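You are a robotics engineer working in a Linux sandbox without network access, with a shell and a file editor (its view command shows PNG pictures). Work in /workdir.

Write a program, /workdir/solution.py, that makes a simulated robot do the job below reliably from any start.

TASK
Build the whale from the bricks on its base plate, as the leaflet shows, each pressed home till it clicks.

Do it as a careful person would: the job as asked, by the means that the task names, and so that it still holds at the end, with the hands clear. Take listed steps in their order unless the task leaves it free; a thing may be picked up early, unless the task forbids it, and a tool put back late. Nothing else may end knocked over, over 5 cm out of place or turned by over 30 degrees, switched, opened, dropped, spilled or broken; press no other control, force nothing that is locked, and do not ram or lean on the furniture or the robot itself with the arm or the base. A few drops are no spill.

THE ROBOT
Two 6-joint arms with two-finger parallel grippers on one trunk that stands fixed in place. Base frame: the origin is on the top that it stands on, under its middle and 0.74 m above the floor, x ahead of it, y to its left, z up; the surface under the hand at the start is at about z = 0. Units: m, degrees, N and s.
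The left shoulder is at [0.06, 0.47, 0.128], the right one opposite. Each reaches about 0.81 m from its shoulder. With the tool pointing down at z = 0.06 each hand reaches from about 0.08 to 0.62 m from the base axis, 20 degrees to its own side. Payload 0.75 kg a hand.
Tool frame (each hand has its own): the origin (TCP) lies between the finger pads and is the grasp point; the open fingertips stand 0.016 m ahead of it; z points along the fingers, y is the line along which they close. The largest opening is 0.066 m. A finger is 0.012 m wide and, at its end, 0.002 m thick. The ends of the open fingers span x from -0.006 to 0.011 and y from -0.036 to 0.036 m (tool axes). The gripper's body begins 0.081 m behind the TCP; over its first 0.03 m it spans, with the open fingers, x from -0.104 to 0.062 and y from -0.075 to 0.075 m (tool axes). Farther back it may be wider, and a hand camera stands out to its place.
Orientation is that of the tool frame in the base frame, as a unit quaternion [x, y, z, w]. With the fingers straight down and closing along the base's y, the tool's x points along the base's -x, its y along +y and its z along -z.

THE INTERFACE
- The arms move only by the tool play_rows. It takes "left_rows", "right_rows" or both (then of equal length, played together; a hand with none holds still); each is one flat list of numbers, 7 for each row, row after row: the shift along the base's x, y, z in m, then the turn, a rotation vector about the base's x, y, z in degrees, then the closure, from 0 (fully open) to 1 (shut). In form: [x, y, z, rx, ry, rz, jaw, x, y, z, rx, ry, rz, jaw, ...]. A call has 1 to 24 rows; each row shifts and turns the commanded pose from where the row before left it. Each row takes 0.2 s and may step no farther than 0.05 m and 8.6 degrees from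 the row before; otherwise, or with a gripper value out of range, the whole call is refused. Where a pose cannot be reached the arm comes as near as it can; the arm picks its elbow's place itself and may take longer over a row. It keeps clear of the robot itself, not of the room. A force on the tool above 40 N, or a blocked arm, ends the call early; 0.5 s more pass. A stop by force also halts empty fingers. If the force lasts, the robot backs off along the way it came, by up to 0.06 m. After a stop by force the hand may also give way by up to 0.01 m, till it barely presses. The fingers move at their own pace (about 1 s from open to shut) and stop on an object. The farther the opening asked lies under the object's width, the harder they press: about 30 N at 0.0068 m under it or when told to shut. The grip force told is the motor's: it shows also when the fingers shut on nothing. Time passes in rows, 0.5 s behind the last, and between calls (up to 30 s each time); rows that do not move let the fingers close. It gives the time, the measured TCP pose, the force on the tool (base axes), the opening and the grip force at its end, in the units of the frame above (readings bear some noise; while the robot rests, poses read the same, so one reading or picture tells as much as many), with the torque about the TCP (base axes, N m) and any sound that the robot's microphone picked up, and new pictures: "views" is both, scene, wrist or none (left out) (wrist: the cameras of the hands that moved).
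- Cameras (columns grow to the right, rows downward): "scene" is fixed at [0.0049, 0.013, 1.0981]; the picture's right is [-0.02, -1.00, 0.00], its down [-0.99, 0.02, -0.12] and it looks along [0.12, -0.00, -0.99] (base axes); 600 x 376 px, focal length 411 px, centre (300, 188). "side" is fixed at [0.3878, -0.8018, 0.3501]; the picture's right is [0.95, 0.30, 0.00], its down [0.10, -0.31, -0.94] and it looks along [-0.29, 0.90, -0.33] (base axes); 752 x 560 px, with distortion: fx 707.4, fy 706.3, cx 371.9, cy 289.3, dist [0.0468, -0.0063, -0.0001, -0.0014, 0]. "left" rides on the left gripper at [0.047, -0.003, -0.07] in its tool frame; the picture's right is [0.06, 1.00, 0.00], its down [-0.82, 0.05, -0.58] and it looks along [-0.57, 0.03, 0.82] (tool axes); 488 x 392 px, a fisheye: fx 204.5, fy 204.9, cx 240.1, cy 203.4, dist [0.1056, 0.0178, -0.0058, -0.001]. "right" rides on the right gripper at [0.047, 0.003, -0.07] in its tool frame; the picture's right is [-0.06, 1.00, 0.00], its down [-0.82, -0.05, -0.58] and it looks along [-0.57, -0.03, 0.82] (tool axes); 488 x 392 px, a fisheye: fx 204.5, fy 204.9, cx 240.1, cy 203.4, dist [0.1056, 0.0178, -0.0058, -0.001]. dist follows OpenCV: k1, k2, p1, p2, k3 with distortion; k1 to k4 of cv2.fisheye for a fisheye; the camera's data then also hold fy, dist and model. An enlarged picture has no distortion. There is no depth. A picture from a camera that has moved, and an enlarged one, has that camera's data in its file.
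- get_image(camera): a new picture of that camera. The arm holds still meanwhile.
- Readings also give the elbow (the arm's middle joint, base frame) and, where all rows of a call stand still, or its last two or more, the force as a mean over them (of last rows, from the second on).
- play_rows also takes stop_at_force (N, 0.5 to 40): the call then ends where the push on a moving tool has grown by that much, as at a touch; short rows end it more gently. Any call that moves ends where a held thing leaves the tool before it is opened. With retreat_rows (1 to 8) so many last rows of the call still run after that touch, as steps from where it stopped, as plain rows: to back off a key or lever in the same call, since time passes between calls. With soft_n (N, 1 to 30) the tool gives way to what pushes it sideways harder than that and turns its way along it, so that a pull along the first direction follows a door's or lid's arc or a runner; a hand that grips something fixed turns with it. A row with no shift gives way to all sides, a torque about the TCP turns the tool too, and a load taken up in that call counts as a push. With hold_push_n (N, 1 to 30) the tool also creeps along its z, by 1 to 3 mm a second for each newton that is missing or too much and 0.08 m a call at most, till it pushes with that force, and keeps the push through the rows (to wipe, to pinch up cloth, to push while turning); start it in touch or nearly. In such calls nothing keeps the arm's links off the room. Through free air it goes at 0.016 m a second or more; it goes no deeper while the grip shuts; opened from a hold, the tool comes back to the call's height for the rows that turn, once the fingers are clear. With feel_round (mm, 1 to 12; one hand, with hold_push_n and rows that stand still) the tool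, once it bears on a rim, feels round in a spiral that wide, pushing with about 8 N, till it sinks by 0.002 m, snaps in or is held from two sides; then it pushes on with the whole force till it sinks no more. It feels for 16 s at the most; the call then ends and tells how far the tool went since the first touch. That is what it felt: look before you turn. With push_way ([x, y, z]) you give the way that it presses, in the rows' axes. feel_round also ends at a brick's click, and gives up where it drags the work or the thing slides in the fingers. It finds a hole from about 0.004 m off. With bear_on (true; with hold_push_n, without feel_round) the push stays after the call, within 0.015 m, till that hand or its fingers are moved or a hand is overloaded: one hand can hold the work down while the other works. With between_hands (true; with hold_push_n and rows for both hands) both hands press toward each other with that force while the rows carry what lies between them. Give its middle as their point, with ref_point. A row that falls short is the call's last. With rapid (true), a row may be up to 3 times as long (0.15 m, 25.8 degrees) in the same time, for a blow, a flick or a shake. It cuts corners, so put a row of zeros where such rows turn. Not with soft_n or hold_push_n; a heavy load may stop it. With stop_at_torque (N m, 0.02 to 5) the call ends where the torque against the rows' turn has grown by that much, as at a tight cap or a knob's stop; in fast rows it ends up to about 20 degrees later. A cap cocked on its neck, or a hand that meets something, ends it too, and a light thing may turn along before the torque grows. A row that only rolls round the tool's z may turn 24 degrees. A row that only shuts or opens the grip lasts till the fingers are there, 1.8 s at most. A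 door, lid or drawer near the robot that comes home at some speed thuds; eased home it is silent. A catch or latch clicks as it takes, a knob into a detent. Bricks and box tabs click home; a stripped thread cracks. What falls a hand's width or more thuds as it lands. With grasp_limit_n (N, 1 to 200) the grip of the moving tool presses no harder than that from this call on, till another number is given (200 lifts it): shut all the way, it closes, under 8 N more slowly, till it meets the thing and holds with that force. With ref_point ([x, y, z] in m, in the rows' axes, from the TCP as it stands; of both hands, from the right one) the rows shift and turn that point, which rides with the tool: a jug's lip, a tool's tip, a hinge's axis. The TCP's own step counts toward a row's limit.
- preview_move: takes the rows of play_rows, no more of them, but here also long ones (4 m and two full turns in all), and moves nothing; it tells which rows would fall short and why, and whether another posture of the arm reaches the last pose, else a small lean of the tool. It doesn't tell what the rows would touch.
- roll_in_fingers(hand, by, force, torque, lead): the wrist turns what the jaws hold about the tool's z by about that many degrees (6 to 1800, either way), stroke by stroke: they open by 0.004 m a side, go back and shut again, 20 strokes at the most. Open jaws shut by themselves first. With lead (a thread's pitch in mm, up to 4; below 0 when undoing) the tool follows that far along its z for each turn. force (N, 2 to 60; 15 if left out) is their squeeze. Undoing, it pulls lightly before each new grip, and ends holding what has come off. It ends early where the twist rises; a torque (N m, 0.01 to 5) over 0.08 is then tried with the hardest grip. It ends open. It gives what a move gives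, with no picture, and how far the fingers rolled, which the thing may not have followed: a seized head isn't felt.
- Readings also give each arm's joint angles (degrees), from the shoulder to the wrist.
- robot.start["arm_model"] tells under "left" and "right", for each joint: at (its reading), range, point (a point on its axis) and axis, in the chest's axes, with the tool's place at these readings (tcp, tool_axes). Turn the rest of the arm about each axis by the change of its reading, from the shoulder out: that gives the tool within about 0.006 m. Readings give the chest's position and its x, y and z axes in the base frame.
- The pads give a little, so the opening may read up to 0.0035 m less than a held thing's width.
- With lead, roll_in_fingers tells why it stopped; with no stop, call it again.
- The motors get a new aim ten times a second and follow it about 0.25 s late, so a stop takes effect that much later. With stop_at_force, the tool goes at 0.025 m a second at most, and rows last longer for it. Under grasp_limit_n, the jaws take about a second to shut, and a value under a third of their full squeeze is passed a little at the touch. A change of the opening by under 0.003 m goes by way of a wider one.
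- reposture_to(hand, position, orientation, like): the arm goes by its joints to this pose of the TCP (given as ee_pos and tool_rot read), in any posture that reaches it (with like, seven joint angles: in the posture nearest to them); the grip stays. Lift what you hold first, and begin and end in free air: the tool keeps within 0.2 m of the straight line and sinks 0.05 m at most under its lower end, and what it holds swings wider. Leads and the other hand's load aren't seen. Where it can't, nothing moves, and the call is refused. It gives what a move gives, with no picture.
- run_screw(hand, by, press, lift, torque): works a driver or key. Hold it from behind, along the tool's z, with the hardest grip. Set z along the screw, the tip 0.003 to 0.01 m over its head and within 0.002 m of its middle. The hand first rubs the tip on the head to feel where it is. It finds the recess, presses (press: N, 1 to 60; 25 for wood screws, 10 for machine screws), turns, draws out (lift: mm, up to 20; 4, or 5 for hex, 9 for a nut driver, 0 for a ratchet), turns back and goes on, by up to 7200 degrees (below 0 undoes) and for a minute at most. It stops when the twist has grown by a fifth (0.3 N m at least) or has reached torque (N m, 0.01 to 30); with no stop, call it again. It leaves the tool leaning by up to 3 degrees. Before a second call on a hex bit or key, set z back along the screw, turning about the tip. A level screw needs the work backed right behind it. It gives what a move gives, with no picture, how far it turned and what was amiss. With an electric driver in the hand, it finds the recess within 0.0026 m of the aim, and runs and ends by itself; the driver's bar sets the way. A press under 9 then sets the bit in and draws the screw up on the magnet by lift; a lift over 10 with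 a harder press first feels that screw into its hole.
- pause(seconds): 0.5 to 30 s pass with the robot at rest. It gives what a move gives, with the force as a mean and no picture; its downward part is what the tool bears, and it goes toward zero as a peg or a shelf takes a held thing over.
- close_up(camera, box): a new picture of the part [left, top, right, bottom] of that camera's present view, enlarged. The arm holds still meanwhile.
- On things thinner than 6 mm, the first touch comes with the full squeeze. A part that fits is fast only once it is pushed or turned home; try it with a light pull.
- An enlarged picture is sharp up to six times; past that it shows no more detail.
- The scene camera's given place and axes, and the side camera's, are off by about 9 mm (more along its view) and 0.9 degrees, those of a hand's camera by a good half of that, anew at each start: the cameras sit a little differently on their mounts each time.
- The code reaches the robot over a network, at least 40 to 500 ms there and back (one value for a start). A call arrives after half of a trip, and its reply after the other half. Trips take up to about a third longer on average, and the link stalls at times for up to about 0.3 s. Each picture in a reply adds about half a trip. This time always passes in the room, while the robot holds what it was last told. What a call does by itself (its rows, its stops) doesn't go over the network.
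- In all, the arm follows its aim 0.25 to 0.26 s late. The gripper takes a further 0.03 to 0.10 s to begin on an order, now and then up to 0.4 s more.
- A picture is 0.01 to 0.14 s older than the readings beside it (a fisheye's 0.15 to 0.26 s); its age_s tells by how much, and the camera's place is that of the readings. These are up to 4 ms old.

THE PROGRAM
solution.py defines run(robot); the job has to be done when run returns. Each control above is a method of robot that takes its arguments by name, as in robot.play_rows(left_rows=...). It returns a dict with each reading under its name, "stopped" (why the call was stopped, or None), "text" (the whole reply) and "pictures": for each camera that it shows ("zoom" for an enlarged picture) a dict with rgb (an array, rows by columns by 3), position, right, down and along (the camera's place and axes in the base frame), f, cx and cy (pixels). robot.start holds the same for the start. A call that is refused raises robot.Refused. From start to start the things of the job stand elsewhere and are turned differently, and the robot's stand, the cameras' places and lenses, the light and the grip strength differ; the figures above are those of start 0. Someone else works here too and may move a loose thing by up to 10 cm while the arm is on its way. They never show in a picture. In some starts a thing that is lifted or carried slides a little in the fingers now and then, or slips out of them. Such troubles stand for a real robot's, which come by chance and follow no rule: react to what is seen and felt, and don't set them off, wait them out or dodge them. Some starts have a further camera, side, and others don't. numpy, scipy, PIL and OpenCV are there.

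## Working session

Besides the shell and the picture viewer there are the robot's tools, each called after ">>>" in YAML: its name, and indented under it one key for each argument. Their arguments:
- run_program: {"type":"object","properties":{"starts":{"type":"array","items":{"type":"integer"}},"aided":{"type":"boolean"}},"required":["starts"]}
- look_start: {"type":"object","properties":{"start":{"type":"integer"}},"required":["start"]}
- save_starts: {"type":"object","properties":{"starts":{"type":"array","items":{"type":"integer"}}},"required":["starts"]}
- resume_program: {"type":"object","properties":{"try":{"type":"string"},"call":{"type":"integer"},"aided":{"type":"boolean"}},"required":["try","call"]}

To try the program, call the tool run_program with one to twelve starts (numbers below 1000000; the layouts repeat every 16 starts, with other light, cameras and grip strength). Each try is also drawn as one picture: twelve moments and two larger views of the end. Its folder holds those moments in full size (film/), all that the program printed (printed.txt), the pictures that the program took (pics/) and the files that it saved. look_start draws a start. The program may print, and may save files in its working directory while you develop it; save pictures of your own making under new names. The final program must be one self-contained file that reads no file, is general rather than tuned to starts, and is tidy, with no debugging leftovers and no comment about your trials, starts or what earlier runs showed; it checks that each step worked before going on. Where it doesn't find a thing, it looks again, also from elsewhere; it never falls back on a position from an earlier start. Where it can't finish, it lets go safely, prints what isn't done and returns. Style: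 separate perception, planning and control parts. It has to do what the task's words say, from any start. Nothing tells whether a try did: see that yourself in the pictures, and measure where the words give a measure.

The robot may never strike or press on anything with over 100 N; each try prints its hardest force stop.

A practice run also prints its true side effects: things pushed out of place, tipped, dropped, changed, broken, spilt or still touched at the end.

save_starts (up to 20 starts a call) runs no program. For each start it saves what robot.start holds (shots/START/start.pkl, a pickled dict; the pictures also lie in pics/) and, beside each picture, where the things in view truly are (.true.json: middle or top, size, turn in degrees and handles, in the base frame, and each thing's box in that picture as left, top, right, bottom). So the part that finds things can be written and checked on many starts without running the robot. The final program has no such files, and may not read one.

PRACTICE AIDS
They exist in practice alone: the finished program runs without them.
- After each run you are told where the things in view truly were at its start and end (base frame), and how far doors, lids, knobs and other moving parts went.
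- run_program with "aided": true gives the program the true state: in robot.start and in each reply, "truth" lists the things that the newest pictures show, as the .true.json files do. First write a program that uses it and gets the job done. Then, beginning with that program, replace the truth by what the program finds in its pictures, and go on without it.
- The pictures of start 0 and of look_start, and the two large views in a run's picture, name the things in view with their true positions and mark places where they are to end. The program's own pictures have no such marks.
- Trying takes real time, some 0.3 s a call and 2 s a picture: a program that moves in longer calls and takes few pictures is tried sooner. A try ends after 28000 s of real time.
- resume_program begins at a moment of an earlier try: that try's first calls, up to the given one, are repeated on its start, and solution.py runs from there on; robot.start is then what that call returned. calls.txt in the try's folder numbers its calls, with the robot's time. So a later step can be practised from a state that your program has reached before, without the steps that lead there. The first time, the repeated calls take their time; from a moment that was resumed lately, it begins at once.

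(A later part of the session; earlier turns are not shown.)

```bash
cd /workdir && cat src/g_arm.py src/h_look.py
```

```text
# =============================================================================
# Control: one arm
# =============================================================================

class Setback(Exception):
    """Something did not go as planned."""


class Ear:
    """Follows the sounds of the bricks: a click as one goes home, a pop as one comes off."""

    def __init__(self):
        self.clicked = False

    def listen(self, reply):
        for line in reply["text"].splitlines():
            if line.startswith("heard") and ("click" in line or "pop" in line):
                self.clicked = line.rfind("click") > line.rfind("pop")
            if "heard" in line: log(line)  #DBG


class Arm:
    """Moves the fingertips of one arm, allowing for the joints' offsets, friction and softness.

    `load` is the kind of part in the fingers and `held` its pose in their frame; `mount` is the camera's.
    """

    PLAY = np.array([0.28, 0.65, 0.35, 0.12, 0.15, 0.3]) * DEG
    FINEST = np.array([0.02, 0.04, 0.04, 0.04, 0.04, 0.1]) * DEG
    STIFFNESS = np.array([43, 265, 227, 10, 37, 10.4])
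    SAG = np.array([0, 1.85, 1.8, 0, 0, 0]) * DEG
    SHOULDER, SHOULDER_AND_WRIST = 1, [1, 3, 4, 5]
    ROW_SHIFT, ROW_TURN, MOST_ROWS = 0.048, 8.4 * DEG, 24

    def __init__(self, robot, side, ear):
        self.robot, self.side, self.ear = robot, side, ear
        self.chain = Chain(robot.start, side)
        self.reach = Reach(self.chain)
        self.calibration = Calibration(self.chain)
        self.lens = Picture(robot.start["pictures"][side])
        self.told_mount = inverse(self.chain.forward(self.chain.home)[0]) @ self.lens.frame
        self.mount = self.told_mount
        self.load = self.held = None
        self.pressing = self.stopped = False
        self._read(robot.start)
        self.aim = self.joints
        self.set_opening(self.opening)

    # --- state ---------------------------------------------------------------

    def _read(self, reply):
        tcp = pose(reply[self.side + "_ee_pos"], Rotation.from_quat(reply[self.side + "_tool_rot"]).as_matrix())
        guess = np.array(reply[self.side + "_joint angles"])[Chain.JOINTS] * DEG
        self.joints = self.chain.solve(tcp @ TCP_TO_TIPS, guess)[0]
        self.opening, self.clock = reply[self.side + "_grip_width"], reply["clock"]
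        self.ear.listen(reply)
        self.force = np.array(reply[self.side + "_force"])  #DBG
        STATE["clock"] = reply["clock"]  #DBG

    def tips_at(self, joints):
        return self.chain.forward(joints + self.calibration.offsets)[0]

    @property
    def tips(self):
        return self.tips_at(self.joints)

    @property
    def camera(self):
        return self.tips @ self.mount

    @property
    def grips_a_part(self):
        return self.closure == 1 and abs(self.opening - 2 * PITCH) < 5 * MM

    def outline(self):
        """Points round the hand and the part in it, in the fingertips' frame."""
        points = hand_points(max(self.opening, (1 - self.closure) * OPEN_WIDTH))
        if self.load is None:
            return points
        return np.r_[points, apply(self.held, np.r_[ring_round(self.load.shape), self.load.shape.corners])]

    def joints_for(self, tips, near):
        offsets = self.calibration.offsets
        return self.chain.solve(tips, near + offsets)[0] - offsets

    def trimmed(self, tips, near):
        """Joint angles that give the place and heading of `tips` by shoulder and wrist alone.

        These joints are the easiest to move by a fraction of a millimetre; the hand leans a little for it.
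        """
        joints, free = near.copy(), np.ix_([0, 1, 2, 5], self.SHOULDER_AND_WRIST)
        for _ in range(2):
            now, jacobian = self.chain.forward(joints + self.calibration.offsets)
            joints[self.SHOULDER_AND_WRIST] += np.linalg.solve(jacobian[free], difference(tips, now)[[0, 1, 2, 5]])
        return joints

    # --- rows ----------------------------------------------------------------

    def _aims(self, path):
        """The motors' aims along a path of joint angles: a turning joint is led by the play that friction leaves."""
        aims, last, lead, idle = [], self.joints, np.zeros(6), np.zeros(6)
        for joints in path:
            turning = np.abs(joints - last) > self.FINEST
            idle = np.where(turning, 0, idle + 1)
            lead = np.where(turning, np.sign(joints - last) * self.PLAY, lead * (idle < 2))
            last = np.where(turning, joints, last)
            aims.append(joints + lead)
        return aims

    def _command(self, aim):
        """The pose to command for an aim: shoulder and elbow sag in proportion to their levers."""
        return self.chain.forward(aim + self.SAG * self.chain.forward(aim)[1][2])[0] @ inverse(TCP_TO_TIPS)

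    def _play(self, aims, pressing=False):
        """Play one row for each aim. In free air, a part of the miss that is left corrects the aim as it is known."""
        places = [self._command(aim) for aim in [self.aim] + aims]
        rows = []
        for here, there in zip(places, places[1:]):
            step = difference(there, here)
            count = 1 + int(max(np.linalg.norm(step[:3]) / self.ROW_SHIFT, np.linalg.norm(step[3:]) / self.ROW_TURN))
            rows += [[*(step[:3] / count), *(step[3:] / count / DEG), self.closure]] * count
        before = (self.joints, self.aim)  #DBG
        self.pressing = False
        for batch in np.array_split(rows, 1 + (len(rows) - 1) // self.MOST_ROWS):
            reply = self.robot.play_rows(**{self.side + "_rows": batch.ravel().tolist()})
            self._read(reply)
            self.aim, self.stopped = self.joints, bool(reply["stopped"])
            if self.stopped:
                raise Setback("the %s arm was stopped: %s" % (self.side, reply["stopped"]))
        self.pressing = pressing
        lead = np.clip(0.4 * (aims[-1] - self.joints), -self.PLAY, self.PLAY)
        self.aim = aims[-1] if pressing else self.joints + lead
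        STATE["moves"].append((self.side, STATE["clock"], before, np.array(aims), self.joints, pressing, self.force))  #DBG
        if self.load is not None and not self.grips_a_part:
            log("opening", self.opening)  #DBG
            raise Setback("the %s slipped out of the fingers" % self.load.name)

    # --- in free air ---------------------------------------------------------

    def follow(self, places, step=0.04):
        """Carry the fingertips through the poses, by straight pieces."""
        path, here = [self.joints], self.tips
        for there in places:
            change = difference(there, here)
            count = 1 + int(max(np.linalg.norm(change[:3]) / step, np.linalg.norm(change[3:]) / (7.5 * DEG)))
            for k in range(1, count + 1):
                path.append(self.joints_for(nudged(here, change * k / count), path[-1]))
            here = there
        self._play(self._aims(path[1:] + [path[-1]] * 2))
        log("  follow %s n%d miss %s F %s" % (self.side, len(path), show(difference(here, self.tips)), self.force))  #DBG

    def rise(self, height):
        self.follow([raised(self.tips, height)], 12 * MM)

    def settle(self, tips, slack):
        """Make up what the fingertips miss of that pose, till their height is within the slack. False if held up."""
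        held_up = 0
        for attempt in range(6):
            miss = difference(self.tips, tips)
            held_up = held_up + 1 if miss[2] > 2.5 * MM else 0
            close = np.linalg.norm(miss[:2]) < 2 * MM and abs(miss[2]) < slack + 0.15 * MM * attempt
            if close or held_up == 2 or miss[2] > 6 * MM or attempt == 5:
                return not held_up
            self._play(self._aims([self.trimmed(tips, self.joints)] * 3))
            log("  trim miss %s" % show(difference(tips, self.tips)))  #DBG

    def set_opening(self, opening):
        """The fingers go to this opening with the next move."""
        self.closure = float(np.clip(1 - opening / OPEN_WIDTH, 0, 1))

    def grip(self, opening):
        """Move the fingers to this opening now; at 0 they shut on whatever is between them."""
        self.set_opening(opening)
        self._play([self.joints])

    # --- in touch ------------------------------------------------------------

    def _give(self, force):
        """How far past their places the joints have to be aimed for the fingertips to push down with that force."""
        jacobian = self.chain.forward(self.joints + self.calibration.offsets)[1]
        return -force * jacobian[2] / self.STIFFNESS * (0, 1, 1, 0, 0, 0)

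    def hop(self, tips, force, lift=3 * MM):
        """Lift clear by the shoulder, shift by the wrist, and come down at `tips` with a light force."""
        goal = self.trimmed(tips, self.joints)
        clear, over = self.joints.copy(), self.trimmed(raised(tips, lift), goal)[self.SHOULDER]
        clear[self.SHOULDER] = min(clear[self.SHOULDER], over)
        above = goal.copy()
        above[self.SHOULDER] = clear[self.SHOULDER]
        aims = self._aims([clear] * (1 + self.pressing) + [above] * 3 + [(above + goal) / 2, goal])
        self._play(aims + [aims[-1] + self._give(force)], pressing=True)
        log("  hop way", (goal - clear) / DEG, "left", (goal - self.joints) / DEG, "F", self.force)  #DBG

    def press(self, force, travel):
        """Push straight down with that force, on a thing that may give way by `travel`."""
        aim = self.trimmed(raised(self.tips, -travel), self.joints) + self._give(force)
        aim[self.SHOULDER] += self.PLAY[self.SHOULDER]
        self._play(list(np.linspace(self.aim, aim, 7)[1:]) + [aim], pressing=True)
        log("  press %.0f F" % force, self.force, "click", self.ear.clicked)  #DBG

    def drag(self, shift, force):
        """Slide the fingertips along the table while they push down with that force."""
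        start, path = self.tips, [self.joints]
        for share in np.linspace(0, 1, 2 + int(np.linalg.norm(shift) / (4 * MM)))[1:]:
            path.append(self.joints_for(pose(share * shift) @ start, path[-1]))
        self._play([aim + self._give(force) for aim in self._aims(path[1:] + path[-1:])], pressing=True)
        log("  drag miss", show(difference(pose(shift) @ start, self.tips)), self.force)  #DBG

    def relax(self):
        """Take the push off, without moving away."""
        if self.pressing:
            self._play(list(np.linspace(self.aim, self.joints, 4)[1:]))

    # --- the hand's camera ---------------------------------------------------

    def look(self, points=None):
        """An enlarged picture of the given points (base frame), or of all that is under the hand."""
        middle, half = self.lens.size * (0.5, 0.36), 122
        if points is not None:
            pixels = self.lens.project(apply(inverse(self.camera), points))
            low, high = np.maximum(pixels.min(0) - 6, 0), np.minimum(pixels.max(0) + 6, self.lens.size)
            half = np.clip((high - low).max() / 2, 42, half)
            middle = np.clip((low + high) / 2, half + 16, self.lens.size - half - 16)
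        reply = self.robot.close_up(camera=self.side, box=[int(v) for v in np.r_[middle - half, middle + half]])
        self.ear.listen(reply)
        picture = Picture(reply["pictures"]["zoom"])
        self.joints = self.chain.solve(picture.frame @ inverse(self.told_mount), self.joints)[0]
        picture.frame = self.camera
        return picture

    def covers(self, margin=0.7 * MM):
        """What the robot itself hides from the hand's camera: its fingers, the part between them and its mast."""
        back = inverse(self.mount)
        covers = [(Fingers(self.opening), back, margin)]
        if self.load is not None:
            covers.append((self.load.body, back @ self.held, margin))
        if np.linalg.norm(self.tips[:2, 3]) < 0.22:
            covers.append((MAST, inverse(self.camera), 4 * MM))
        return covers

    def see_load(self, picture, whale=(), steady=True):
        """See how the part sits in the fingers; it may have slid or swung. The whale's cover may hide some of it."""
        swings = [pose(rotation=rot((0, angle * DEG, 0))) for angle in (0, -14, 14, -28, 28)]
        fit = fit_near(picture, self.load, [inverse(self.mount) @ swing @ self.held for swing in swings],
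                       cover(self.covers()[0], *whale), steady)
        shot("held", picture, (self.load.body, fit))  #DBG
        log("  held %.2f" % fit.score, "slid", show(difference(self.mount @ fit.pose, self.held)), "at", (self.mount @ fit.pose)[:3, 3] / MM)  #DBG
        if fit.score < WEAK_FIT:
            raise Setback("the %s is not to be seen in the fingers" % self.load.name)
        self.held = self.mount @ fit.pose

    def learn_from(self, fit, track=None, floor=None):
        """Correct the joints' offsets by a look at a flat thing; returns that thing's pose in the base frame."""
        self.calibration.add(object() if track is None else track, self.joints, self.mount @ fit.pose, floor)
        return self.camera @ fit.pose

    def find_own_fingers(self):
        """Measure where the camera sits on the hand; returns that pose and the score of the match."""
        pictures = []
        for opening in (60 * MM, 30 * MM):
            self.grip(opening)
            span = apply(self.tips, [(0, -0.045, 0), (0, 0.045, 0), (0, 0, -0.02)])
            pictures.append((self.look(span), self.opening))
        place, score = find_fingertips(pictures, inverse(self.told_mount))
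        shot("fingers", pictures[0][0], (Fingers(pictures[0][1]), Fit(place, score)))  #DBG
        log("fingers %.2f" % score, show(difference(inverse(place), self.told_mount)))  #DBG
        return inverse(place), score


# =============================================================================
# Control: getting about and looking round
# =============================================================================

class Surveyor:
    """Moves the arms over the table and keeps its map up to date.

    `lost` tells that the whereabouts of the part in work are in doubt, and `last_seen` is where it was last seen
    or held. `vantages` are the places from which it has been looked for.
    """

    LOOKOUTS = [(0.07, 0.24), (0.22, 0.47), (0.13, 0.07), (0.24, 0.26), (0.4, 0.46), (0.36, 0.22), (0.28, 0.05)]

    def __init__(self, robot):
        self.robot, self.ear, self.table = robot, Ear(), Table()
        self.arms = {arm.reach: arm for arm in (Arm(robot, "left", self.ear), Arm(robot, "right", self.ear))}
        self.at_work = self.last_seen = None
        self.lost, self.vantages = False, []

    @property
    def planner(self):
        return Planner(self.table, list(self.arms))

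    # --- getting about -------------------------------------------------------

    def park(self, arm):
        """Take the hand out of the other arm's way and out of the overhead camera's view."""
        goal = hand_down(0.3, 1.02 * arm.reach.shoulder[1], 0.2, 0.0)
        if self.at_work is arm:
            self.travel(arm, goal)
            self.at_work = None
        elif np.linalg.norm(difference(goal, arm.tips)[:3]) > 0.03:
            arm.follow([raised(arm.tips, max(0.2 - arm.tips[2, 3], 0)), goal])

    def travel(self, arm, goal):
        """Carry the hand to the goal; only one arm at a time is over the table."""
        if self.at_work not in (None, arm):
            self.park(self.at_work)
        self.at_work = arm
        log("travel", arm.side, show(goal))  #DBG
        if STATE["clock"] > STATE["until"]: save(); raise SystemExit  #DBG
        arm.follow(self.planner.route(arm.reach, arm.tips, goal, arm.outline()), 0.045)
        if np.linalg.norm(difference(goal, arm.tips)[:3]) > 20 * MM:
            raise Setback("the %s hand did not get where it was sent" % arm.side)

    def go_over(self, reach, tips, least=LOOSE_TOP + Planner.HOVER):
        """Bring the open hand of the arm with that reach above the pose, clear of the whale; returns the arm."""
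        arm = self.arms.get(reach)
        if arm is not None:
            arm.set_opening(OPEN_WIDTH)
            lift = Obstacles(assembly_boxes(self.table)).lift_over(apply(tips, arm.outline()), 8 * MM)
            self.travel(arm, raised(tips, max(lift + HEADROOM, least - tips[2, 3])))
        return arm

    def go_to_see(self, point):
        """Bring a hand to where its camera shows that point, each time from another side; returns the arm or None."""
        arm = self.go_over(*self.planner.viewpoint(point, self.vantages))
        if arm is not None:
            self.vantages.append(arm.camera[:3, 3])
        return arm

    def go_over_seat(self, step, least):
        _, reach, grip = self.planner.best_seater(step)
        return self.go_over(reach, self.table.base @ self.planner.seating(reach, step, grip)[1] @ grip, least)

    # --- taking stock --------------------------------------------------------

    def survey(self):
        """Map the table from above, with both arms out of the way."""
        if self.at_work is not None:
            self.park(self.at_work)
        self.table.see_from_above(overhead_picture(self.robot))
        for arm in self.arms.values():
            if self.table.base is None:
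                self.table.see_from_above(Picture(self.robot.get_image(camera=arm.side)["pictures"][arm.side]))
        if self.table.base is None:
            raise Setback("the base plate is not to be seen")

    def choose_heading(self):
        """The bare base plate is alike from both ends: point the whale so that its seats are easiest to reach."""
        options = []
        for _ in range(2):
            self.table.base = self.table.base @ flat_pose(0, 0, 0, np.pi)
            planner = self.planner
            options.append((sum(min(planner.best_seater(step)[0], 20) for step in LEAFLET), self.table.base))
        self.table.base = min(options, key=lambda option: option[0])[1]
        log("heading", [o[0] for o in options], show(self.table.base))  #DBG

    def get_bearings(self):
        """Map the table and calibrate the arms, so that all three cameras see the base plate at one place."""
        table, arms, places = self.table, list(self.arms.values()), []
        for arm in arms:
            self.park(arm)
        self.survey()
        self.choose_heading()
        from_above = table.base
        for arm in arms:
            self.find_fingers(arm)
            track = object()
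            for side in (-1, 1):
                self.view_base(arm, side * 25 * DEG, side * 40 * MM, track)
            places.append(table.base)
        if not (alike(*places, 50 * MM, 9 * DEG) and alike(table.base, from_above, 65 * MM, 9 * DEG)):
            raise Setback("the base plate has moved")
        swings = np.array([np.cross((0, 0, 1), table.base[:3, 3] - arm.reach.shoulder) for arm in arms])
        turns = np.linalg.solve(swings[:, :2].T * (1, -1), difference(places[1], places[0])[:2])
        for arm, turn in zip(arms, turns):
            arm.calibration.offsets[0] += turn * arm.chain.axes[0, 2]
        table.base = nudged(table.base, turns[1] * np.r_[swings[1], 0, 0, 1])
        table.correct_overview(difference(table.base, from_above))
        log("bearings", turns / DEG, show(difference(places[1], places[0])), show(difference(table.base, from_above)))  #DBG

    def find_fingers(self, arm):
        """Measure where the hand's camera sits, by a look at the fingers against the plain board."""
        side, best = np.sign(arm.reach.shoulder[1]), 0.0
        for along, turn in ((0.3, 0), (0.2, 15), (0.26, -15)):
            self.travel(arm, hand_down(*apply(self.table.board, (-side * along, -0.02, 0.1)), (turn - side * 90) * DEG))
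            mount, score = arm.find_own_fingers()
            if score > best:
                arm.mount, best = mount, score
            if best > 0.9:
                break
        if best < 0.6:
            raise Setback("the %s camera does not show its fingers" % arm.side)
        arm.set_opening(OPEN_WIDTH)

    def scan(self, arm, radius=0.13, picture=None):
        """Map what lies round the hand; returns the sightings."""
        picture = picture or arm.look()
        if arm.load is not None:
            arm.see_load(picture)
        middle = arm.tips[:3, 3]
        seen = self.table.see_from_hand(picture, arm.covers(2 * MM), middle, radius)
        for part in seen:
            part.inspected |= (part.whole or part.score > Sighting.CLEAR) and part.distance(middle) < 0.06
        return seen

    def sweep(self, most_seen, done):
        """Scan the places of which the overhead camera sees at most that share, the worst first, till done."""
        overview, lookouts = self.table.overview, []
        for reach, (x, y) in itertools.product(self.arms, self.LOOKOUTS):
            point = np.array([x, y * np.sign(reach.shoulder[1]), 0.13])
            near = np.linalg.norm(overview.points[..., :2] - point[:2], axis=2) < 0.09
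            lookouts.append((overview.bare[near].mean(), reach, point))
        for seen, reach, point in sorted(lookouts, key=lambda lookout: lookout[0]):
            if done() or seen > most_seen:
                return
            planner = self.planner
            views = [hand_down(*point, yaw) for yaw in np.arange(-180, 180, 45) * DEG]
            self.arms[reach].set_opening(OPEN_WIDTH)
            self.travel(self.arms[reach], min(views, key=lambda tips: planner.strain(reach, tips)))
            self.scan(self.arms[reach], 0.17)

    # --- looking at the base plate -------------------------------------------

    def view_base(self, arm, turn=0.0, aside=0.0, track=None):
        """Find the base plate from a height at which the hand's camera shows all of it; returns the picture."""
        table = self.table
        height = max(0.1, apply(table.base, table.assembly.corners())[:, 2].max() + 0.06)
        tips = hand_down(*table.base[:2, 3], height, arm.reach.bearing(table.base[:3, 3]) + turn)
        tips[:3, 3] = arm.reach.towards(apply(tips, (0.02, aside, 0)), 40 * MM)
        self.travel(arm, tips)
        picture = arm.look(surroundings(table.base, BASE_PLATE.shape, 60 * MM))
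        fit = table.see_base(picture, arm.covers(2 * MM), FAINT_FIT if self.lost else WEAK_FIT)
        if fit is None:
            self.survey()
            raise Setback("the base plate is not where it was")
        table.base = table.standing(arm.learn_from(fit, track, Board.FLOOR))
        picture.frame = arm.camera
        log("calib %.2f" % fit.score, fit.rivalled, show(table.base), arm.calibration.offsets / DEG)  #DBG
        return picture

    def look_down_on(self, arm, grip):
        """Bring the hand over the pose `grip` in the base plate's frame, and see where the base plate is."""
        table = self.table
        for _ in range(4):
            expected, goal = table.base, table.base @ grip
            if not self.planner.attainable(arm.reach, goal):
                raise Setback("the base plate is out of reach")
            lift = Obstacles(assembly_boxes(table)).lift_over(apply(goal, arm.outline()), 20 * MM)
            self.travel(arm, raised(goal, max(lift + HEADROOM, 20 * MM)))
            picture = arm.look(surroundings(expected, BASE_PLATE.shape, 15 * MM))
            if arm.load is not None:
                arm.see_load(picture)
            fit = table.see_base(picture, arm.covers())
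            if fit is None:
                self.survey()
                continue
            base = arm.learn_from(fit, floor=Board.FLOOR)
            table.base = table.standing(base)
            log("hover %.2f" % fit.score, fit.rivalled, show(difference(base, expected)), arm.calibration.offsets / DEG)  #DBG
            if fit.rivalled and not alike(base, expected, 7 * MM):
                self.view_base(arm)
            elif alike(base @ grip, goal, 20 * MM, 10 * DEG):
                return base
        raise Setback("the base plate is not where it was")

    def measure_base(self, picture, base, covers):
        base = self.table.track_base(picture, base, covers)
        if base is None:
            raise Setback("the base plate is not where it was")
        return base

    def views_of(self, point, step):
        """Look at that place from several sides in turn; yields the arm and its picture."""
        table = self.table
        if np.linalg.norm((point - table.base[:3, 3])[:2]) > 0.09:
            for _ in range(2):
                arm = self.go_to_see(point)
                if arm is not None:
                    picture = arm.look()
                    self.scan(arm, picture=picture)
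                    yield arm, picture
            return
        arm = self.go_over_seat(step, step.seat[2, 3] + 50 * MM)
        picture = arm.look(surroundings(table.base, BASE_PLATE.shape, 30 * MM))
        fit = table.see_base(picture, arm.covers(2 * MM), FAINT_FIT)
        if fit is not None:
            table.base = table.standing(picture.frame @ fit.pose)
            yield arm, picture
        for turn in (-35 * DEG, 35 * DEG):
            yield arm, self.view_base(arm, turn)
```

```bash
cd /workdir && for d in runs/031_*; do echo "$d drops=$(grep -c DROP $d/log.txt) $(grep -h 'mode\| True \| False ' $d/printed.txt | tr '\n' ';' | cut -c1-330)"; done; cat src/z_debug.py ov0.py; cat t39.py
```

```text
runs/031_start1 drops=5 mode A;
runs/031_start10 drops=10 mode B;blue sloped brick True 201;blue sloped brick True 353;blue 2x2 brick True 462;red 2x2 plate True 656;
runs/031_start13 drops=10 mode B;blue sloped brick True 183;white round plate True 250;blue 2x2 brick True 311;red 2x2 plate True 401;light blue round brick False 632;
runs/031_start14 drops=8 mode A;
runs/031_start16 drops=9 mode A;
runs/031_start2 drops=12 mode A;
runs/031_start22 drops=14 mode B;blue sloped brick True 149;red 2x2 plate True 334;light blue round brick True 423;blue sloped brick True 534;white round plate True 596;blue 2x2 brick True 706;blue 2x4 brick True 794;
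runs/031_start3 drops=1 mode A;
runs/031_start4 drops=4 mode A;
runs/031_start5 drops=12 mode B;white round plate True 142;blue sloped brick True 268;red 2x2 plate True 351;blue sloped brick True 495;blue 2x2 brick True 570;white 2x4 brick True 670;
runs/031_start91 drops=12 mode B;blue 2x2 brick True 204;white round plate True 277;light blue round brick True 410;red 2x2 plate True 616;grey 2x6 plate True 722;blue sloped brick True 808;
runs/031_start92 drops=6 mode B;white round plate True 330;blue sloped brick True 412;blue sloped brick False 618;


import pickle
np.set_printoptions(linewidth=220, suppress=True, precision=2)
STATE = {"clock": 0, "shots": [], "log": [], "n": 0, "moves": [], "setbacks": 0, "most": 4, "until": 1500}
def log(*a): STATE["log"].append("%5.0f " % STATE["clock"] + " ".join(str(x) for x in a))
def show(p):
    if p is None: return "None"
    if np.ndim(p) == 1: return "(%.1f %.1f %.1f | %.1f %.1f %.1f)" % (*(p[:3] / MM), *(p[3:] / DEG))
    down = p[2, 2] < 0
    return "(%.0f %.0f %.1f y%.0f t%.1f)" % (*(p[:3, 3] / MM), (hand_yaw(p) if down else yaw_of(p)) / DEG, np.arccos(min(abs(p[2, 2]), 1)) / DEG)
Sighting.__repr__ = lambda s: "%s%s %.2f %s" % ("" if s.whole else "~", s.kind.name if s.kind else "?", s.score, show(s.pose))
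def _desc(b):
    if isinstance(b, Fingers): return b.gap * 2
    return [(s.columns, s.rows, s.height, s.form, p) for s, p in b.members]
def shot(tag, pic, *items, **extra):
    if getattr(pic, "shot", None) is None:
        pic.shot = dict(n=STATE["n"], tag=tag, jpg=cv2.imencode(".jpg", pic.rgb, [1, 93])[1], frame=pic.frame, focal=pic.focal, centre=pic.centre, model=pic.model, dist=pic.dist, items=[], extra=extra)
        STATE["shots"].append(pic.shot); STATE["n"] += 1
        log("  #%d %s" % (pic.shot["n"], tag))
    pic.shot["items"] += [(tag, _desc(b), f.pose, f.score) for b, f in items]
def save():
    open("log.txt", "w").write("\n".join(STATE["log"]) + "\n")
    pickle.dump(STATE["moves"], open("moves.pkl", "wb"))
    if STATE["shots"]:
        pickle.dump(STATE["shots"], open("shots%03d.pkl" % STATE["shots"][0]["n"], "wb")); STATE["shots"] = []
STATE["until"]=1500; STATE["most"]=7
from dev import *
import dev
import sys
ims=[]
KINDS={k.name:k for k in LOOSE_KINDS}
for a in sys.argv[1:]:
    run,*ns=a.split(':')
    S=load_shots(run)
    for n,s in S.items():
        if not any(i[0]=='stray' for i in s['items']) or (ns and str(n) not in ns): continue
        e=s['extra'];p=pic_of(s);tb=Table();tb.base=e['base'];tb.board=e['board']
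        L=open('runs/%s/log.txt'%run).read().split('\n')
        i=[k for k,l in enumerate(L) if ' #%d '%n in l][0]
        built=int([l for l in L[:i] if '==== STEP' in l][-1].split()[3])
        tb.built=LEAFLET[:built];kind=LEAFLET[built].kind
        covers=[(body_of(b),T,m) for b,T,m in e['covers']]
        if 'middle' in e: mid=e['middle']
        else:
            f=tb.see_base(p,covers,.3);tb.base=tb.standing(p.frame@f.pose);mid=tb.base[:3,3]
        t0=time.process_time()
        D=[];_l=dev.log
        dev.log=lambda *a: D.append((' '.join(map(str,a)),list(DOUBTS)))
        P=tb.see_stray(p,covers,kind,mid);print(run,n,kind.name,D[-1][0][:150],'\n    ',[tuple(float(x) for x in d) for d in D[-1][1]][-8:],'%.0fs'%(time.process_time()-t0))
        dev.log=_l
        if P is None: ims.append(draw(p,[]));continue
        print('    in seat frame',show(inverse(tb.base@LEAFLET[built].seat)@P))
        ims.append(draw(p,[(kind.body,inverse(p.frame)@P,None)]))
sheet(ims,3,size=420)
```

```bash
cd /workdir && for s in 1 3 4 5 10 13 16 91 92; do echo "== $s"; grep -a "STEP\|SETBACK\|DROP" runs/031_start$s/log.txt | grep -av "seeded" | tail -7 | cut -c1-110; done; cat vs.py; cat t55.py
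```

```text
== 1
  525 SETBACK the red 2x2 plate is no longer where it was
  552 SETBACK the red 2x2 plate is no longer where it was
  580 SETBACK the red 2x2 plate is no longer where it was
  611 SETBACK the red 2x2 plate is no longer where it was
  661 SETBACK the red 2x2 plate is no longer where it was
  691 SETBACK the red 2x2 plate is no longer where it was
  726 SETBACK the red 2x2 plate is no longer where it was
== 3
  130 SETBACK the fingers can't get round the white 2x4 brick
  163 SETBACK the fingers can't get round the white 2x4 brick
  188 SETBACK the fingers can't get round the white 2x4 brick
  227 SETBACK the fingers can't get round the white 2x4 brick
  258 SETBACK the fingers can't get round the white 2x4 brick
  303 SETBACK the white 2x4 brick is no longer where it was
  314 SETBACK the fingers can't get round the white 2x4 brick
== 4
  417 SETBACK the fingers can't get round the blue 2x4 plate
  464 SETBACK the fingers can't get round the blue 2x4 plate
  491 SETBACK the fingers can't get round the blue 2x4 plate
  520 SETBACK the fingers can't get round the blue 2x4 plate
  544 SETBACK the fingers can't get round the blue 2x4 plate
  608 SETBACK the blue 2x4 plate is no longer where it was
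  621 SETBACK the fingers can't get round the blue 2x4 plate
== 5
  536 DROP row 4 of 8 [ 0.25 -0.17  0.06]
  570 ==== STEP 0 white 2x4 brick
  589 DROP row 11 of 17 [ 0.16 -0.    0.07]
  627 DROP row 2 of 7 [ 0.13 -0.03  0.07]
  670 ==== STEP 0 light blue round brick
  693 DROP row 10 of 15 [ 0.11 -0.07  0.07]
  737 SETBACK the light blue round brick is no longer where it was
== 10
  524 SETBACK the fingers missed the red 2x2 plate
  567 SETBACK the fingers missed the red 2x2 plate
  621 DROP row 3 of 8 [0.33 0.01 0.06]
  656 ==== STEP 0 light blue round brick
  673 DROP row 10 of 17 [0.19 0.12 0.07]
  692 DROP row 9 of 22 [0.24 0.12 0.06]
  718 SETBACK the light blue round brick is no longer where it was
== 13
  632 SETBACK the light blue round brick is no longer where it was
  636 ==== STEP 0 blue sloped brick
  654 DROP row 6 of 16 [0.26 0.3  0.07]
  701 SETBACK the fingers missed the blue sloped brick
  736 SETBACK the fingers don't get down beside the blue sloped brick
  778 SETBACK the blue sloped brick is no longer where it was
  817 SETBACK the blue sloped brick is no longer where it was
== 16
  588 SETBACK the blue sloped brick is no longer where it was
  634 ==== STEP 7 blue 2x2 brick
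  653 DROP row 5 of 13 [ 0.2  -0.12  0.07]
  720 ==== STEP 8 grey 2x4 plate
  733 DROP row 15 of 19 [0.25 0.12 0.1 ]
  787 SETBACK the grey 2x4 plate is no longer where it was
  862 SETBACK the grey 2x4 plate is no longer where it was
== 91
  616 ==== STEP 0 grey 2x6 plate
  632 DROP row 9 of 14 [ 0.24 -0.1   0.06]
  681 DROP row 5 of 20 [ 0.28 -0.09  0.06]
  722 ==== STEP 0 blue sloped brick
  738 DROP row 2 of 24 [0.42 0.42 0.07]
  765 DROP row 8 of 16 [0.35 0.06 0.07]
  808 ==== STEP 0 blue sloped brick
== 92
  460 SETBACK the blue sloped brick is no longer where it was
  506 SETBACK the blue sloped brick is no longer where it was
  544 SETBACK the blue sloped brick is no longer where it was
  583 SETBACK the blue sloped brick is no longer where it was
  618 SETBACK the blue sloped brick is no longer where it was
  622 ==== STEP 0 light blue round brick
  640 DROP row 7 of 13 [0.36 0.04 0.07]
from dev import *
import sys
# usage: vs.py size cols run:n,n,n run:n ...   (n negative -> no overlay)
size,cols=int(sys.argv[1]),int(sys.argv[2]);ims=[]
for a in sys.argv[3:]:
    r,ns=a.split(':');S=load_shots(r)
    ims+=[render(S[abs(int(n))],size,n[0]!='-') for n in ns.split(',')]
sheet(ims,cols)
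from dev import *
import dev
ims=[]
for run,n,kind,tilts in (('031_start1',71,RED_2X2,(180,)),('031_start13',75,BLUE_ROUND,(180,)),('031_start13',87,BLUE_ROUND,(180,)),('031_start16',103,BLUE_SLOPE,(145,)),('031_start92',53,BLUE_SLOPE,(145,))):
    s=load_shots(run)[n];p=pic_of(s);sh=kind.shape
    mid=apply(p.frame@s['items'][0][2],(0,0,sh.height/2+3*MM));st=[]
    for t in tilts:
        for a in attitudes(sh,t*DEG):
            b=Body([(sh,a)]);st+=[(sc,pl@a) for sc,pl in search_edges(p,b,inverse(p.frame)@pose(mid),.7*b.corners()[:,2].max(),15*MM,np.arange(0,6.28,.2),cell=1.1*MM,keep=3)]
    st.sort(key=lambda i:-i[0])
    f=max((fit_edges(p,kind.body,T,information_of(8*MM,10*DEG),widths=(2.5,1.5,1,.6,.3,.15)) for _,T in st[:12]),key=lambda f:f.score)
    print(run,n,'%.2f'%f.score,f.count,show(p.frame@f.pose),(p.frame@f.pose)[2,2].round(2))
    def sc(): return fit_edges(p,kind.body,f.pose,information_of(8*MM,10*DEG),widths=(.3,.15)).score
    o=[]
    for w in (2.4,2.6,2.8,3,3.2,3.4): dev.WALL=w*MM;o.append(sc())
    dev.WALL=2.9*MM;print(' wall',np.array(o));o=[]
    for w in (4.0,4.2,4.4,4.6,4.8,5): dev.TUBE_RADII=np.array([w,6.5])*MM;o.append(sc())
    print(' inner',np.array(o));o=[]
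    for w in (6.1,6.3,6.5,6.7,6.9): dev.TUBE_RADII=np.array([4.4,w])*MM;o.append(sc())
    print(' outer',np.array(o));dev.TUBE_RADII=np.array([4.4,6.5])*MM
    ims.append(draw(p,[(kind.body,f.pose,None)]))
sheet(ims,3,size=480)
```

```bash
cd /workdir && A=""; for s in 3 4 5 10 13 16; do n=$(grep -a " #[0-9]* \(take\|stray\)" runs/031_start$s/log.txt | tail -2 | sed 's/.*#\([0-9]*\) .*/-\1/' | tr '\n' ',' | sed 's/,$//'); A="$A 031_start$s:$n"; done; echo $A; OMP_NUM_THREADS=1 python3 vs.py 330 4 $A; cat dev.py
```

```text
031_start3:-8,-22 031_start4:-48,-63 031_start5:-85,-89 031_start10:-87,-91 031_start13:-108,-111 031_start16:-144,-148
import glob,pickle,time,os
import numpy as np
np.set_printoptions(linewidth=220,suppress=True,precision=2)
for f in sorted(glob.glob('/workdir/src/[a-z]_*.py')): exec(compile(open(f).read(),f,'exec'),globals())
def shape_of(n):
    if 'base' in n: return Shape(10,6,PLATE_H)
    h=PLATE_H if 'plate' in n else BRICK_H
    if 'round' in n: return Shape(2,2,h,'round')
    if 'slop' in n: return Shape(2,2,h,'slope')
    return Shape(6 if 'six' in n else 4 if 'four' in n else 3 if 'three' in n else 2,2,h)
def draw(pic,items,s=1,gamma=0.7):
    im=cv2.resize(((pic.rgb/255.)**gamma*255).astype(np.uint8),None,fx=s,fy=s,interpolation=cv2.INTER_CUBIC)
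    for body,T,hid in items:
        P,_,k=visible_edges(pic,body,T,hid,1.2*MM)
        for p in (pic.project(apply(T,P))+.5)*s-.5: cv2.circle(im,tuple(np.round(p*16).astype(int)),8,(255,0,255),-1,cv2.LINE_AA,4)
    return im
def sheet(ims,cols,name='v/l.png',size=None):
    if size: ims=[cv2.resize(i,(size,size),interpolation=cv2.INTER_AREA) for i in ims]
    h=max(i.shape[0] for i in ims);w=max(i.shape[1] for i in ims)
    ims=[np.pad(i,((0,h-i.shape[0]),(0,w-i.shape[1]),(0,0))) for i in ims]
    while len(ims)%cols: ims.append(ims[0]*0)
    cv2.imwrite(name,np.vstack([np.hstack(ims[i:i+cols]) for i in range(0,len(ims),cols)])[:,:,::-1])
def last(n=1): return sorted(glob.glob('/workdir/runs/*'),key=os.path.getmtime)[-n]
def mosaic(L):
    d=dict(L['scene']);z=4
    im=cv2.resize(d['rgb'],None,fx=z,fy=z,interpolation=cv2.INTER_CUBIC)
    for b,t in L['tiles']: im[b[1]*z:b[3]*z,b[0]*z:b[2]*z]=t['rgb']
    d.update(rgb=im,f=d['f']*z,cx=d['cx']*z,cy=d['cy']*z)
    return Picture(d)
def mosaic(L):
    d=dict(L['scene']);z=4
    im=cv2.resize(d['rgb'],None,fx=z,fy=z,interpolation=cv2.INTER_CUBIC)
    for b,t in L['tiles']:
        part=im[b[1]*z:b[3]*z,b[0]*z:b[2]*z]
        part[:]=np.clip(t['rgb']*(part.mean((0,1))/t['rgb'].mean((0,1))),0,255)
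    d.update(rgb=im,f=d['f']*z,cx=d['cx']*z,cy=d['cy']*z)
    return Picture(d)
def kind_of(n):
    s=shape_of(n)
    for k in LOOSE_KINDS+[BASE_PLATE]:
        if (k.shape.columns,k.shape.height,k.shape.form)==(s.columns,s.height,s.form) and (k.name.split()[0]==n.split()[0] or 'base' in n): return k
def tints(g):
    im=np.zeros(g.visible.shape+(3,),np.uint8);im[g.bare]=(90,70,30)
    im[g.other]=255;im[g.green]=(0,200,0)
    return im.transpose(1,0,2)[::-1,::-1]
def load_shots(run):
    d=run if os.path.isdir(run) else sorted(glob.glob('/workdir/runs/'+run+'*'),key=len)[0]
    return {s['n']:s for f in sorted(glob.glob(d+'/shots*.pkl')) for s in pickle.load(open(f,'rb'))}
def pic_of(s):
    p=Picture(dict(rgb=cv2.imdecode(s['jpg'],1),position=s['frame'][:3,3],right=s['frame'][:3,0],down=s['frame'][:3,1],along=s['frame'][:3,2],f=s['focal'][0],fy=s['focal'][1],cx=s['centre'][0]+.5,cy=s['centre'][1]+.5,model=s['model'],dist=s['dist']))
    return p
def body_of(d): return Fingers(d) if isinstance(d,float) else Body([(Shape(*m[:4]),m[4]) for m in d])
def render(s,size=None,overlay=True):
    p=pic_of(s);im=draw(p,[(body_of(b),T,None) for _,b,T,_ in s['items']] if overlay else [])
    if size: im=cv2.resize(im,(size,size*im.shape[0]//im.shape[1]),interpolation=cv2.INTER_AREA)
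    cv2.putText(im,'%d %s '%(s['n'],s['tag'])+' '.join('%.2f'%i[3] for i in s['items']),(3,14),0,.45,(255,255,0),1)
    return im
```

View /workdir/v/l.png

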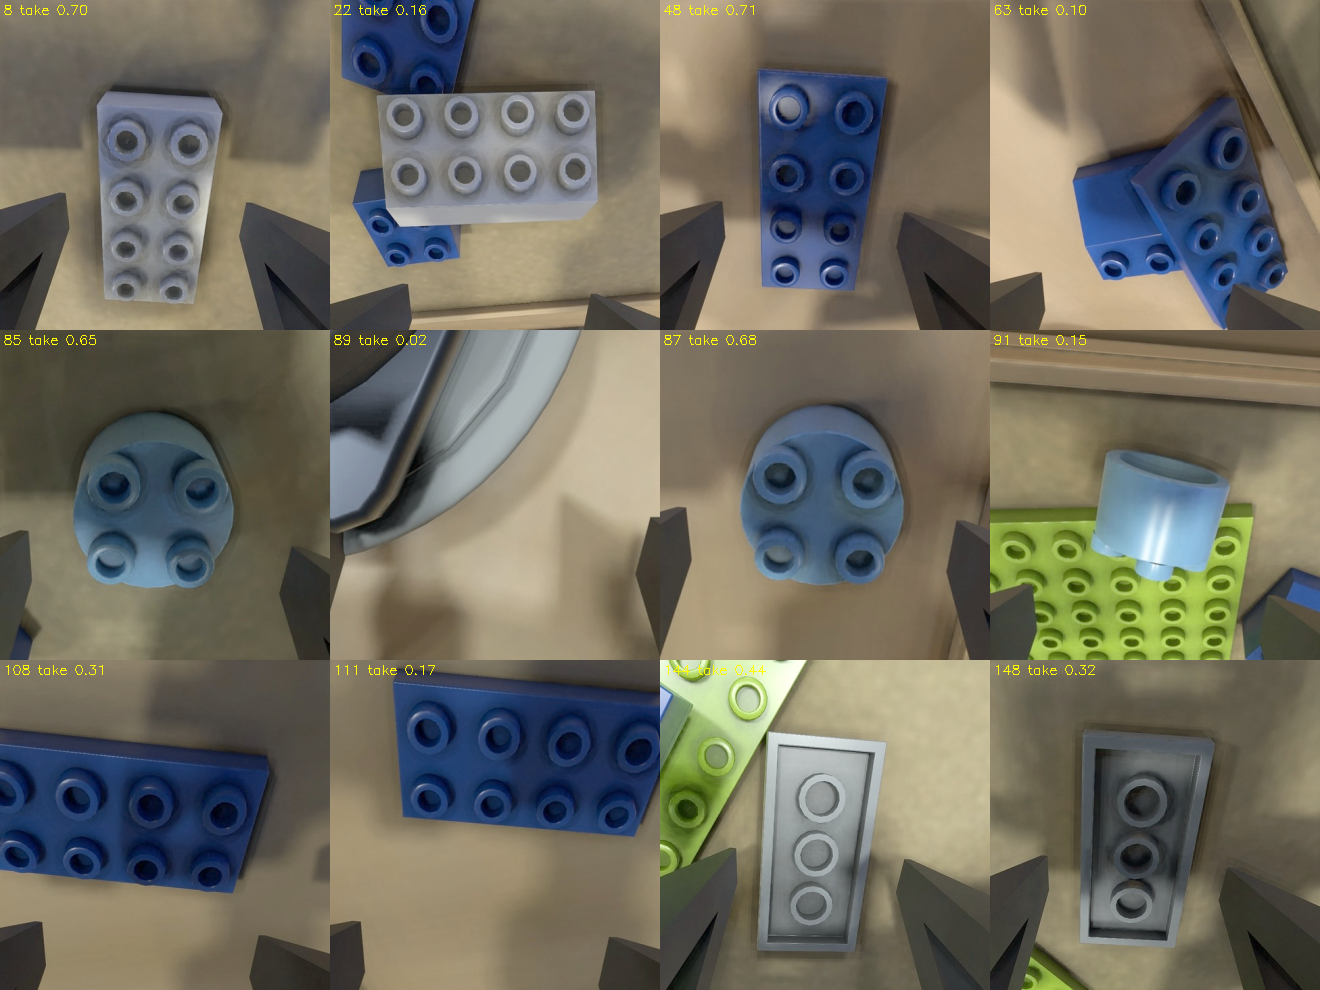

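View /workdir/start0/pics/000_side.png

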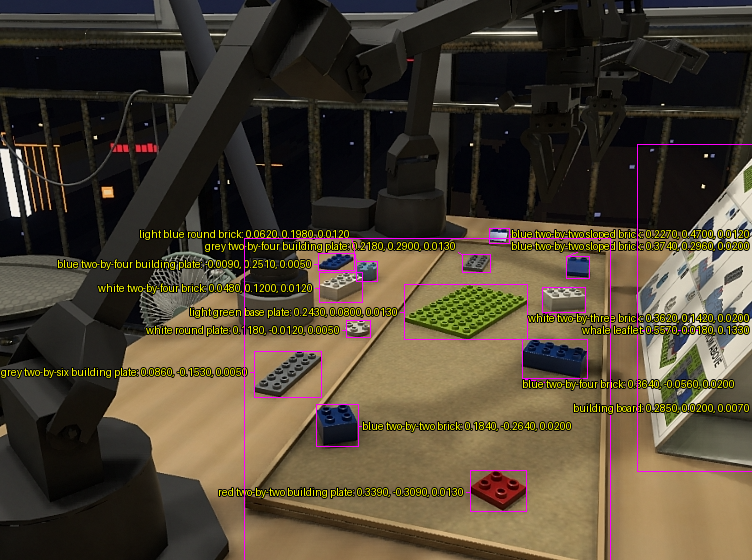

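```bash
cd /workdir && grep -av "follow\|rim \|trim\|  #" runs/031_start3/log.txt | awk '$1>=72 && $1<=165' | cut -c1-330; echo; grep -av "follow\|rim \|trim\|  #" runs/031_start4/log.txt | awk '$1>=375 && $1<=465' | cut -c1-330
```

```text
   76 calib 0.61 False (283 38 8.0 y-13 t0.0) [ 0.   -0.12 -0.19  1.16 -1.06  0.  ]
   76 travel right (243 17 100.0 y91 t0.0)
   80 calib 0.60 False (281 38 8.0 y-15 t0.0) [-0.02 -0.27  0.02  1.1  -1.02  1.86]
   80 bearings [ 0.5 -0.9] (-4.2 5.4 0.0 | 0.0 0.0 -0.2) (10.5 -2.4 0.0 | 0.0 0.0 0.0)
   80 ==== STEP 0 white 2x4 brick
   80 travel right (300 -479 200.0 y-0 t0.0)
   88 travel left (342 247 66.4 y52 t0.0)
   93 scan [white 2x4 brick 2.09 (336 253 7.3 y53 t0.4), blue sloped brick 1.60 (398 348 4.5 y163 t0.4)]
   93 plan left open 0.046 centred True direct True
   93 travel left (336 253 65.5 y-127 t0.0)
  107 take 0.70 (-3.4 -5.0 -0.1 | 0.3 -0.9 -0.1) [-0.5  -0.1   0.32  0.09 -0.61 -0.1 ] leeway 175
  111 grip 30.4 (0.5 0.9 0.3 | -0.1 0.0 0.3)
  113   held 0.63 slid (-0.5 0.2 -0.3 | -0.5 0.8 0.0) at [0.56 0.17 7.67]
  113 travel left (321 26 42.1 y-16 t0.9)
  113 DROP row 8 of 13 [0.32 0.15 0.07]
  116 SETBACK the left arm was stopped: seeded drop
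  121 scan [blue 2x4 plate 1.32 (278 166 7.7 y155 t0.4)]
  121 travel left (327 155 66.4 y-45 t0.0)
  130 scan []
  130 stray 0.71 (331 180 23.1 y-95 t55.0) 6 [((0,), 0.4, 472), ((20,), 0.4, 472), ((40, 90), 0.71, 448)]
  130 lies (-32.4 150.7 8.7 | 43.8 -39.8 -71.4) aside 185.20
  130 SETBACK the fingers can't get round the white 2x4 brick
  148 scan [blue 2x2 brick 1.16 (349 147 6.4 y4 t0.7), grey 2x4 plate 1.13 (280 167 7.7 y155 t0.6)]
  148 travel left (331 180 66.4 y-180 t0.0)
  163 scan []
  163 stray 0.55 (329 181 23.5 y-95 t62.2) 2 [((0,), 0.24, 473), ((20,), 0.32, 397), ((40, 90), 0.5, 397), ((65,), 0.55, 240)]
  163 lies (-35.1 151.6 9.1 | 49.0 -45.2 -68.1) aside 186.04
  163 SETBACK the fingers can't get round the white 2x4 brick

  376 travel right (245 -49 75.6 y100 t0.0)
  382 stray 0.38 (156 54 19.1 y90 t8.6) 15 [((0,), 0.38, 245), ((20,), 0.38, 245), ((40, 90), 0.38, 245), ((65,), 0.38, 245)]
  382 travel right (218 -26 100.0 y34 t0.0)
  417 calib 0.49 False (239 -17 8.0 y99 t0.0) [-0.98 -0.13  0.2   1.97 -1.81 -4.16]
  417 stray 0.43 (143 68 13.7 y79 t40.1) 15 [((0,), 0.35, 390), ((20,), 0.43, 432), ((40, 90), 0.43, 432), ((65,), 0.43, 432)]
  417 lies (131.1 81.3 -19.9 | 39.9 -5.3 -20.1) aside 160.91
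  417 SETBACK the fingers can't get round the blue 2x4 plate
  452 scan []
  452 travel right (300 -480 200.0 y-0 t0.0)
  458 travel left (143 68 66.4 y-90 t0.0)
  464 scan [blue sloped brick 1.17 (112 81 -0.3 y69 t0.5)]
  464 stray 0.59 (133 64 11.0 y80 t43.0) 4 [((0,), 0.35, 482), ((20,), 0.59, 455)]
  464 lies (128.9 91.7 -22.6 | 42.6 -7.2 -17.9) aside 163.88
  464 SETBACK the fingers can't get round the blue 2x4 plate
```

```bash
cd /workdir && sed -n '/^def spots_of/,/^def attitudes/p' src/d_scan.py; sed -n '/^def fit_near/,/^def [a-z_]*(/p' src/d_scan.py | head -30; cat src/b_fit.py | sed -n '1,400p' | grep -n "^def \|^class \|\"\"\"" 
```

```text
def spots_of(ground, kind, floor):
    """Where the middle of a fallen part may be: in each patch of its colour, or all along a patch that is too large."""
    footprint, spots = 4 * np.prod(kind.shape.half), []
    for patch in ground.patches(ground.other):
        cells = ground.coloured(patch, kind.colour)
        area, own = patch.sum() * ground.CELL ** 2, cells.sum() * ground.CELL ** 2
        if area < 0.009 and own > 0.3 * min(area, footprint):
            pieces = [cells]
            if own > 1.8 * footprint:
                points = ground.points[cells] - ground.points[cells].mean(0)
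                along = ground.points @ np.linalg.eigh(points.T @ points)[1][:, -1]
                pieces += [cells & (along < np.percentile(along[cells], 40)),
                           cells & (along > np.percentile(along[cells], 60))]
            spots += [ground.middle(piece, floor + height) for piece in pieces for height in (8 * MM, 20 * MM)]
    return spots


def attitudes(shape, tilt):
def fit_near(picture, kind, guesses, hidden, steady=False):
    """Fit a part that should be at the first of the poses (camera frame); if it isn't, search round each in turn.

    Of a part that is not likely to have moved (`steady`), a fit has to match the better the farther off it lies.
    """
    def merit(fit):
        off = difference(fit.pose, guesses[0])
        surprise = np.linalg.norm(off[:3]) / (80 * MM) + np.linalg.norm(off[3:]) / (170 * DEG)
        return fit.score - steady * min(surprise, 0.15)

    spread, tight = information_of(8 * MM, 5 * DEG), information_of(0.5 * MM, 0.8 * DEG)
    fits = [fit_edges(picture, kind.body, guesses[0], spread, hidden)]
    if steady:
        fits.append(fit_edges(picture, kind.body, guesses[0], tight, hidden, widths=(0.6, 0.3, 0.15)))
    for guess in guesses:
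        if max(fit.score for fit in fits) < (0.6 if guess is guesses[0] else 0.52):
            found = search_edges(picture, kind.body, guess, kind.shape.height, 12 * MM, np.arange(-9, 10, 3) * DEG,
                                 (-4 * MM, 0, 4 * MM), hidden)
            fits += [fit_edges(picture, kind.body, place, spread, hidden) for _, place in found]
    return max(fits, key=merit)


def overhead_picture(robot, zoom=4):
11:class Picture:
12:    """A picture with its camera. `frame` is the camera's pose (right, down, along) in the base frame."""
25:        """Pixels of points given in the camera's frame."""
43:        """Gradients along x and y of the three colours, on a scale where shade and light count alike."""
50:def sample(image, pixels):
55:class Fit:
56:    """Where a body lies in a camera's frame, and how well its edges bear that out."""
64:def visible_edges(picture, body, place, hidden, spacing):
73:def edge_candidates(picture, pixels, normals, reach, blur):
74:    """Along each normal: the offsets of the picture's edges and how much each one counts."""
90:def fit_edges(picture, body, place, spread, hidden=None, widths=(1.2, 0.6, 0.3, 0.15), spacing=1.2):
91:    """Pull the body's pose (camera frame) onto the picture's edges, searching ever narrower (widths in mm).
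94:    """
124:def information_of(shift, turn, axes=np.eye(3)):
125:    """Information matrix of a pose known within `shift` and `turn` along and about the given axes."""
132:def direction_field(image):
133:    """Edge directions of a picture as a two-channel field, alike for either polarity."""
141:def search_edges(picture, body, place, level, reach, yaws, lifts=(0.0,), hidden=None, cell=0.6 * MM, keep=3):
142:    """Best poses of the body, slid up to `reach` in its plane, turned by `yaws` and raised by `lifts`.
145:    """
```

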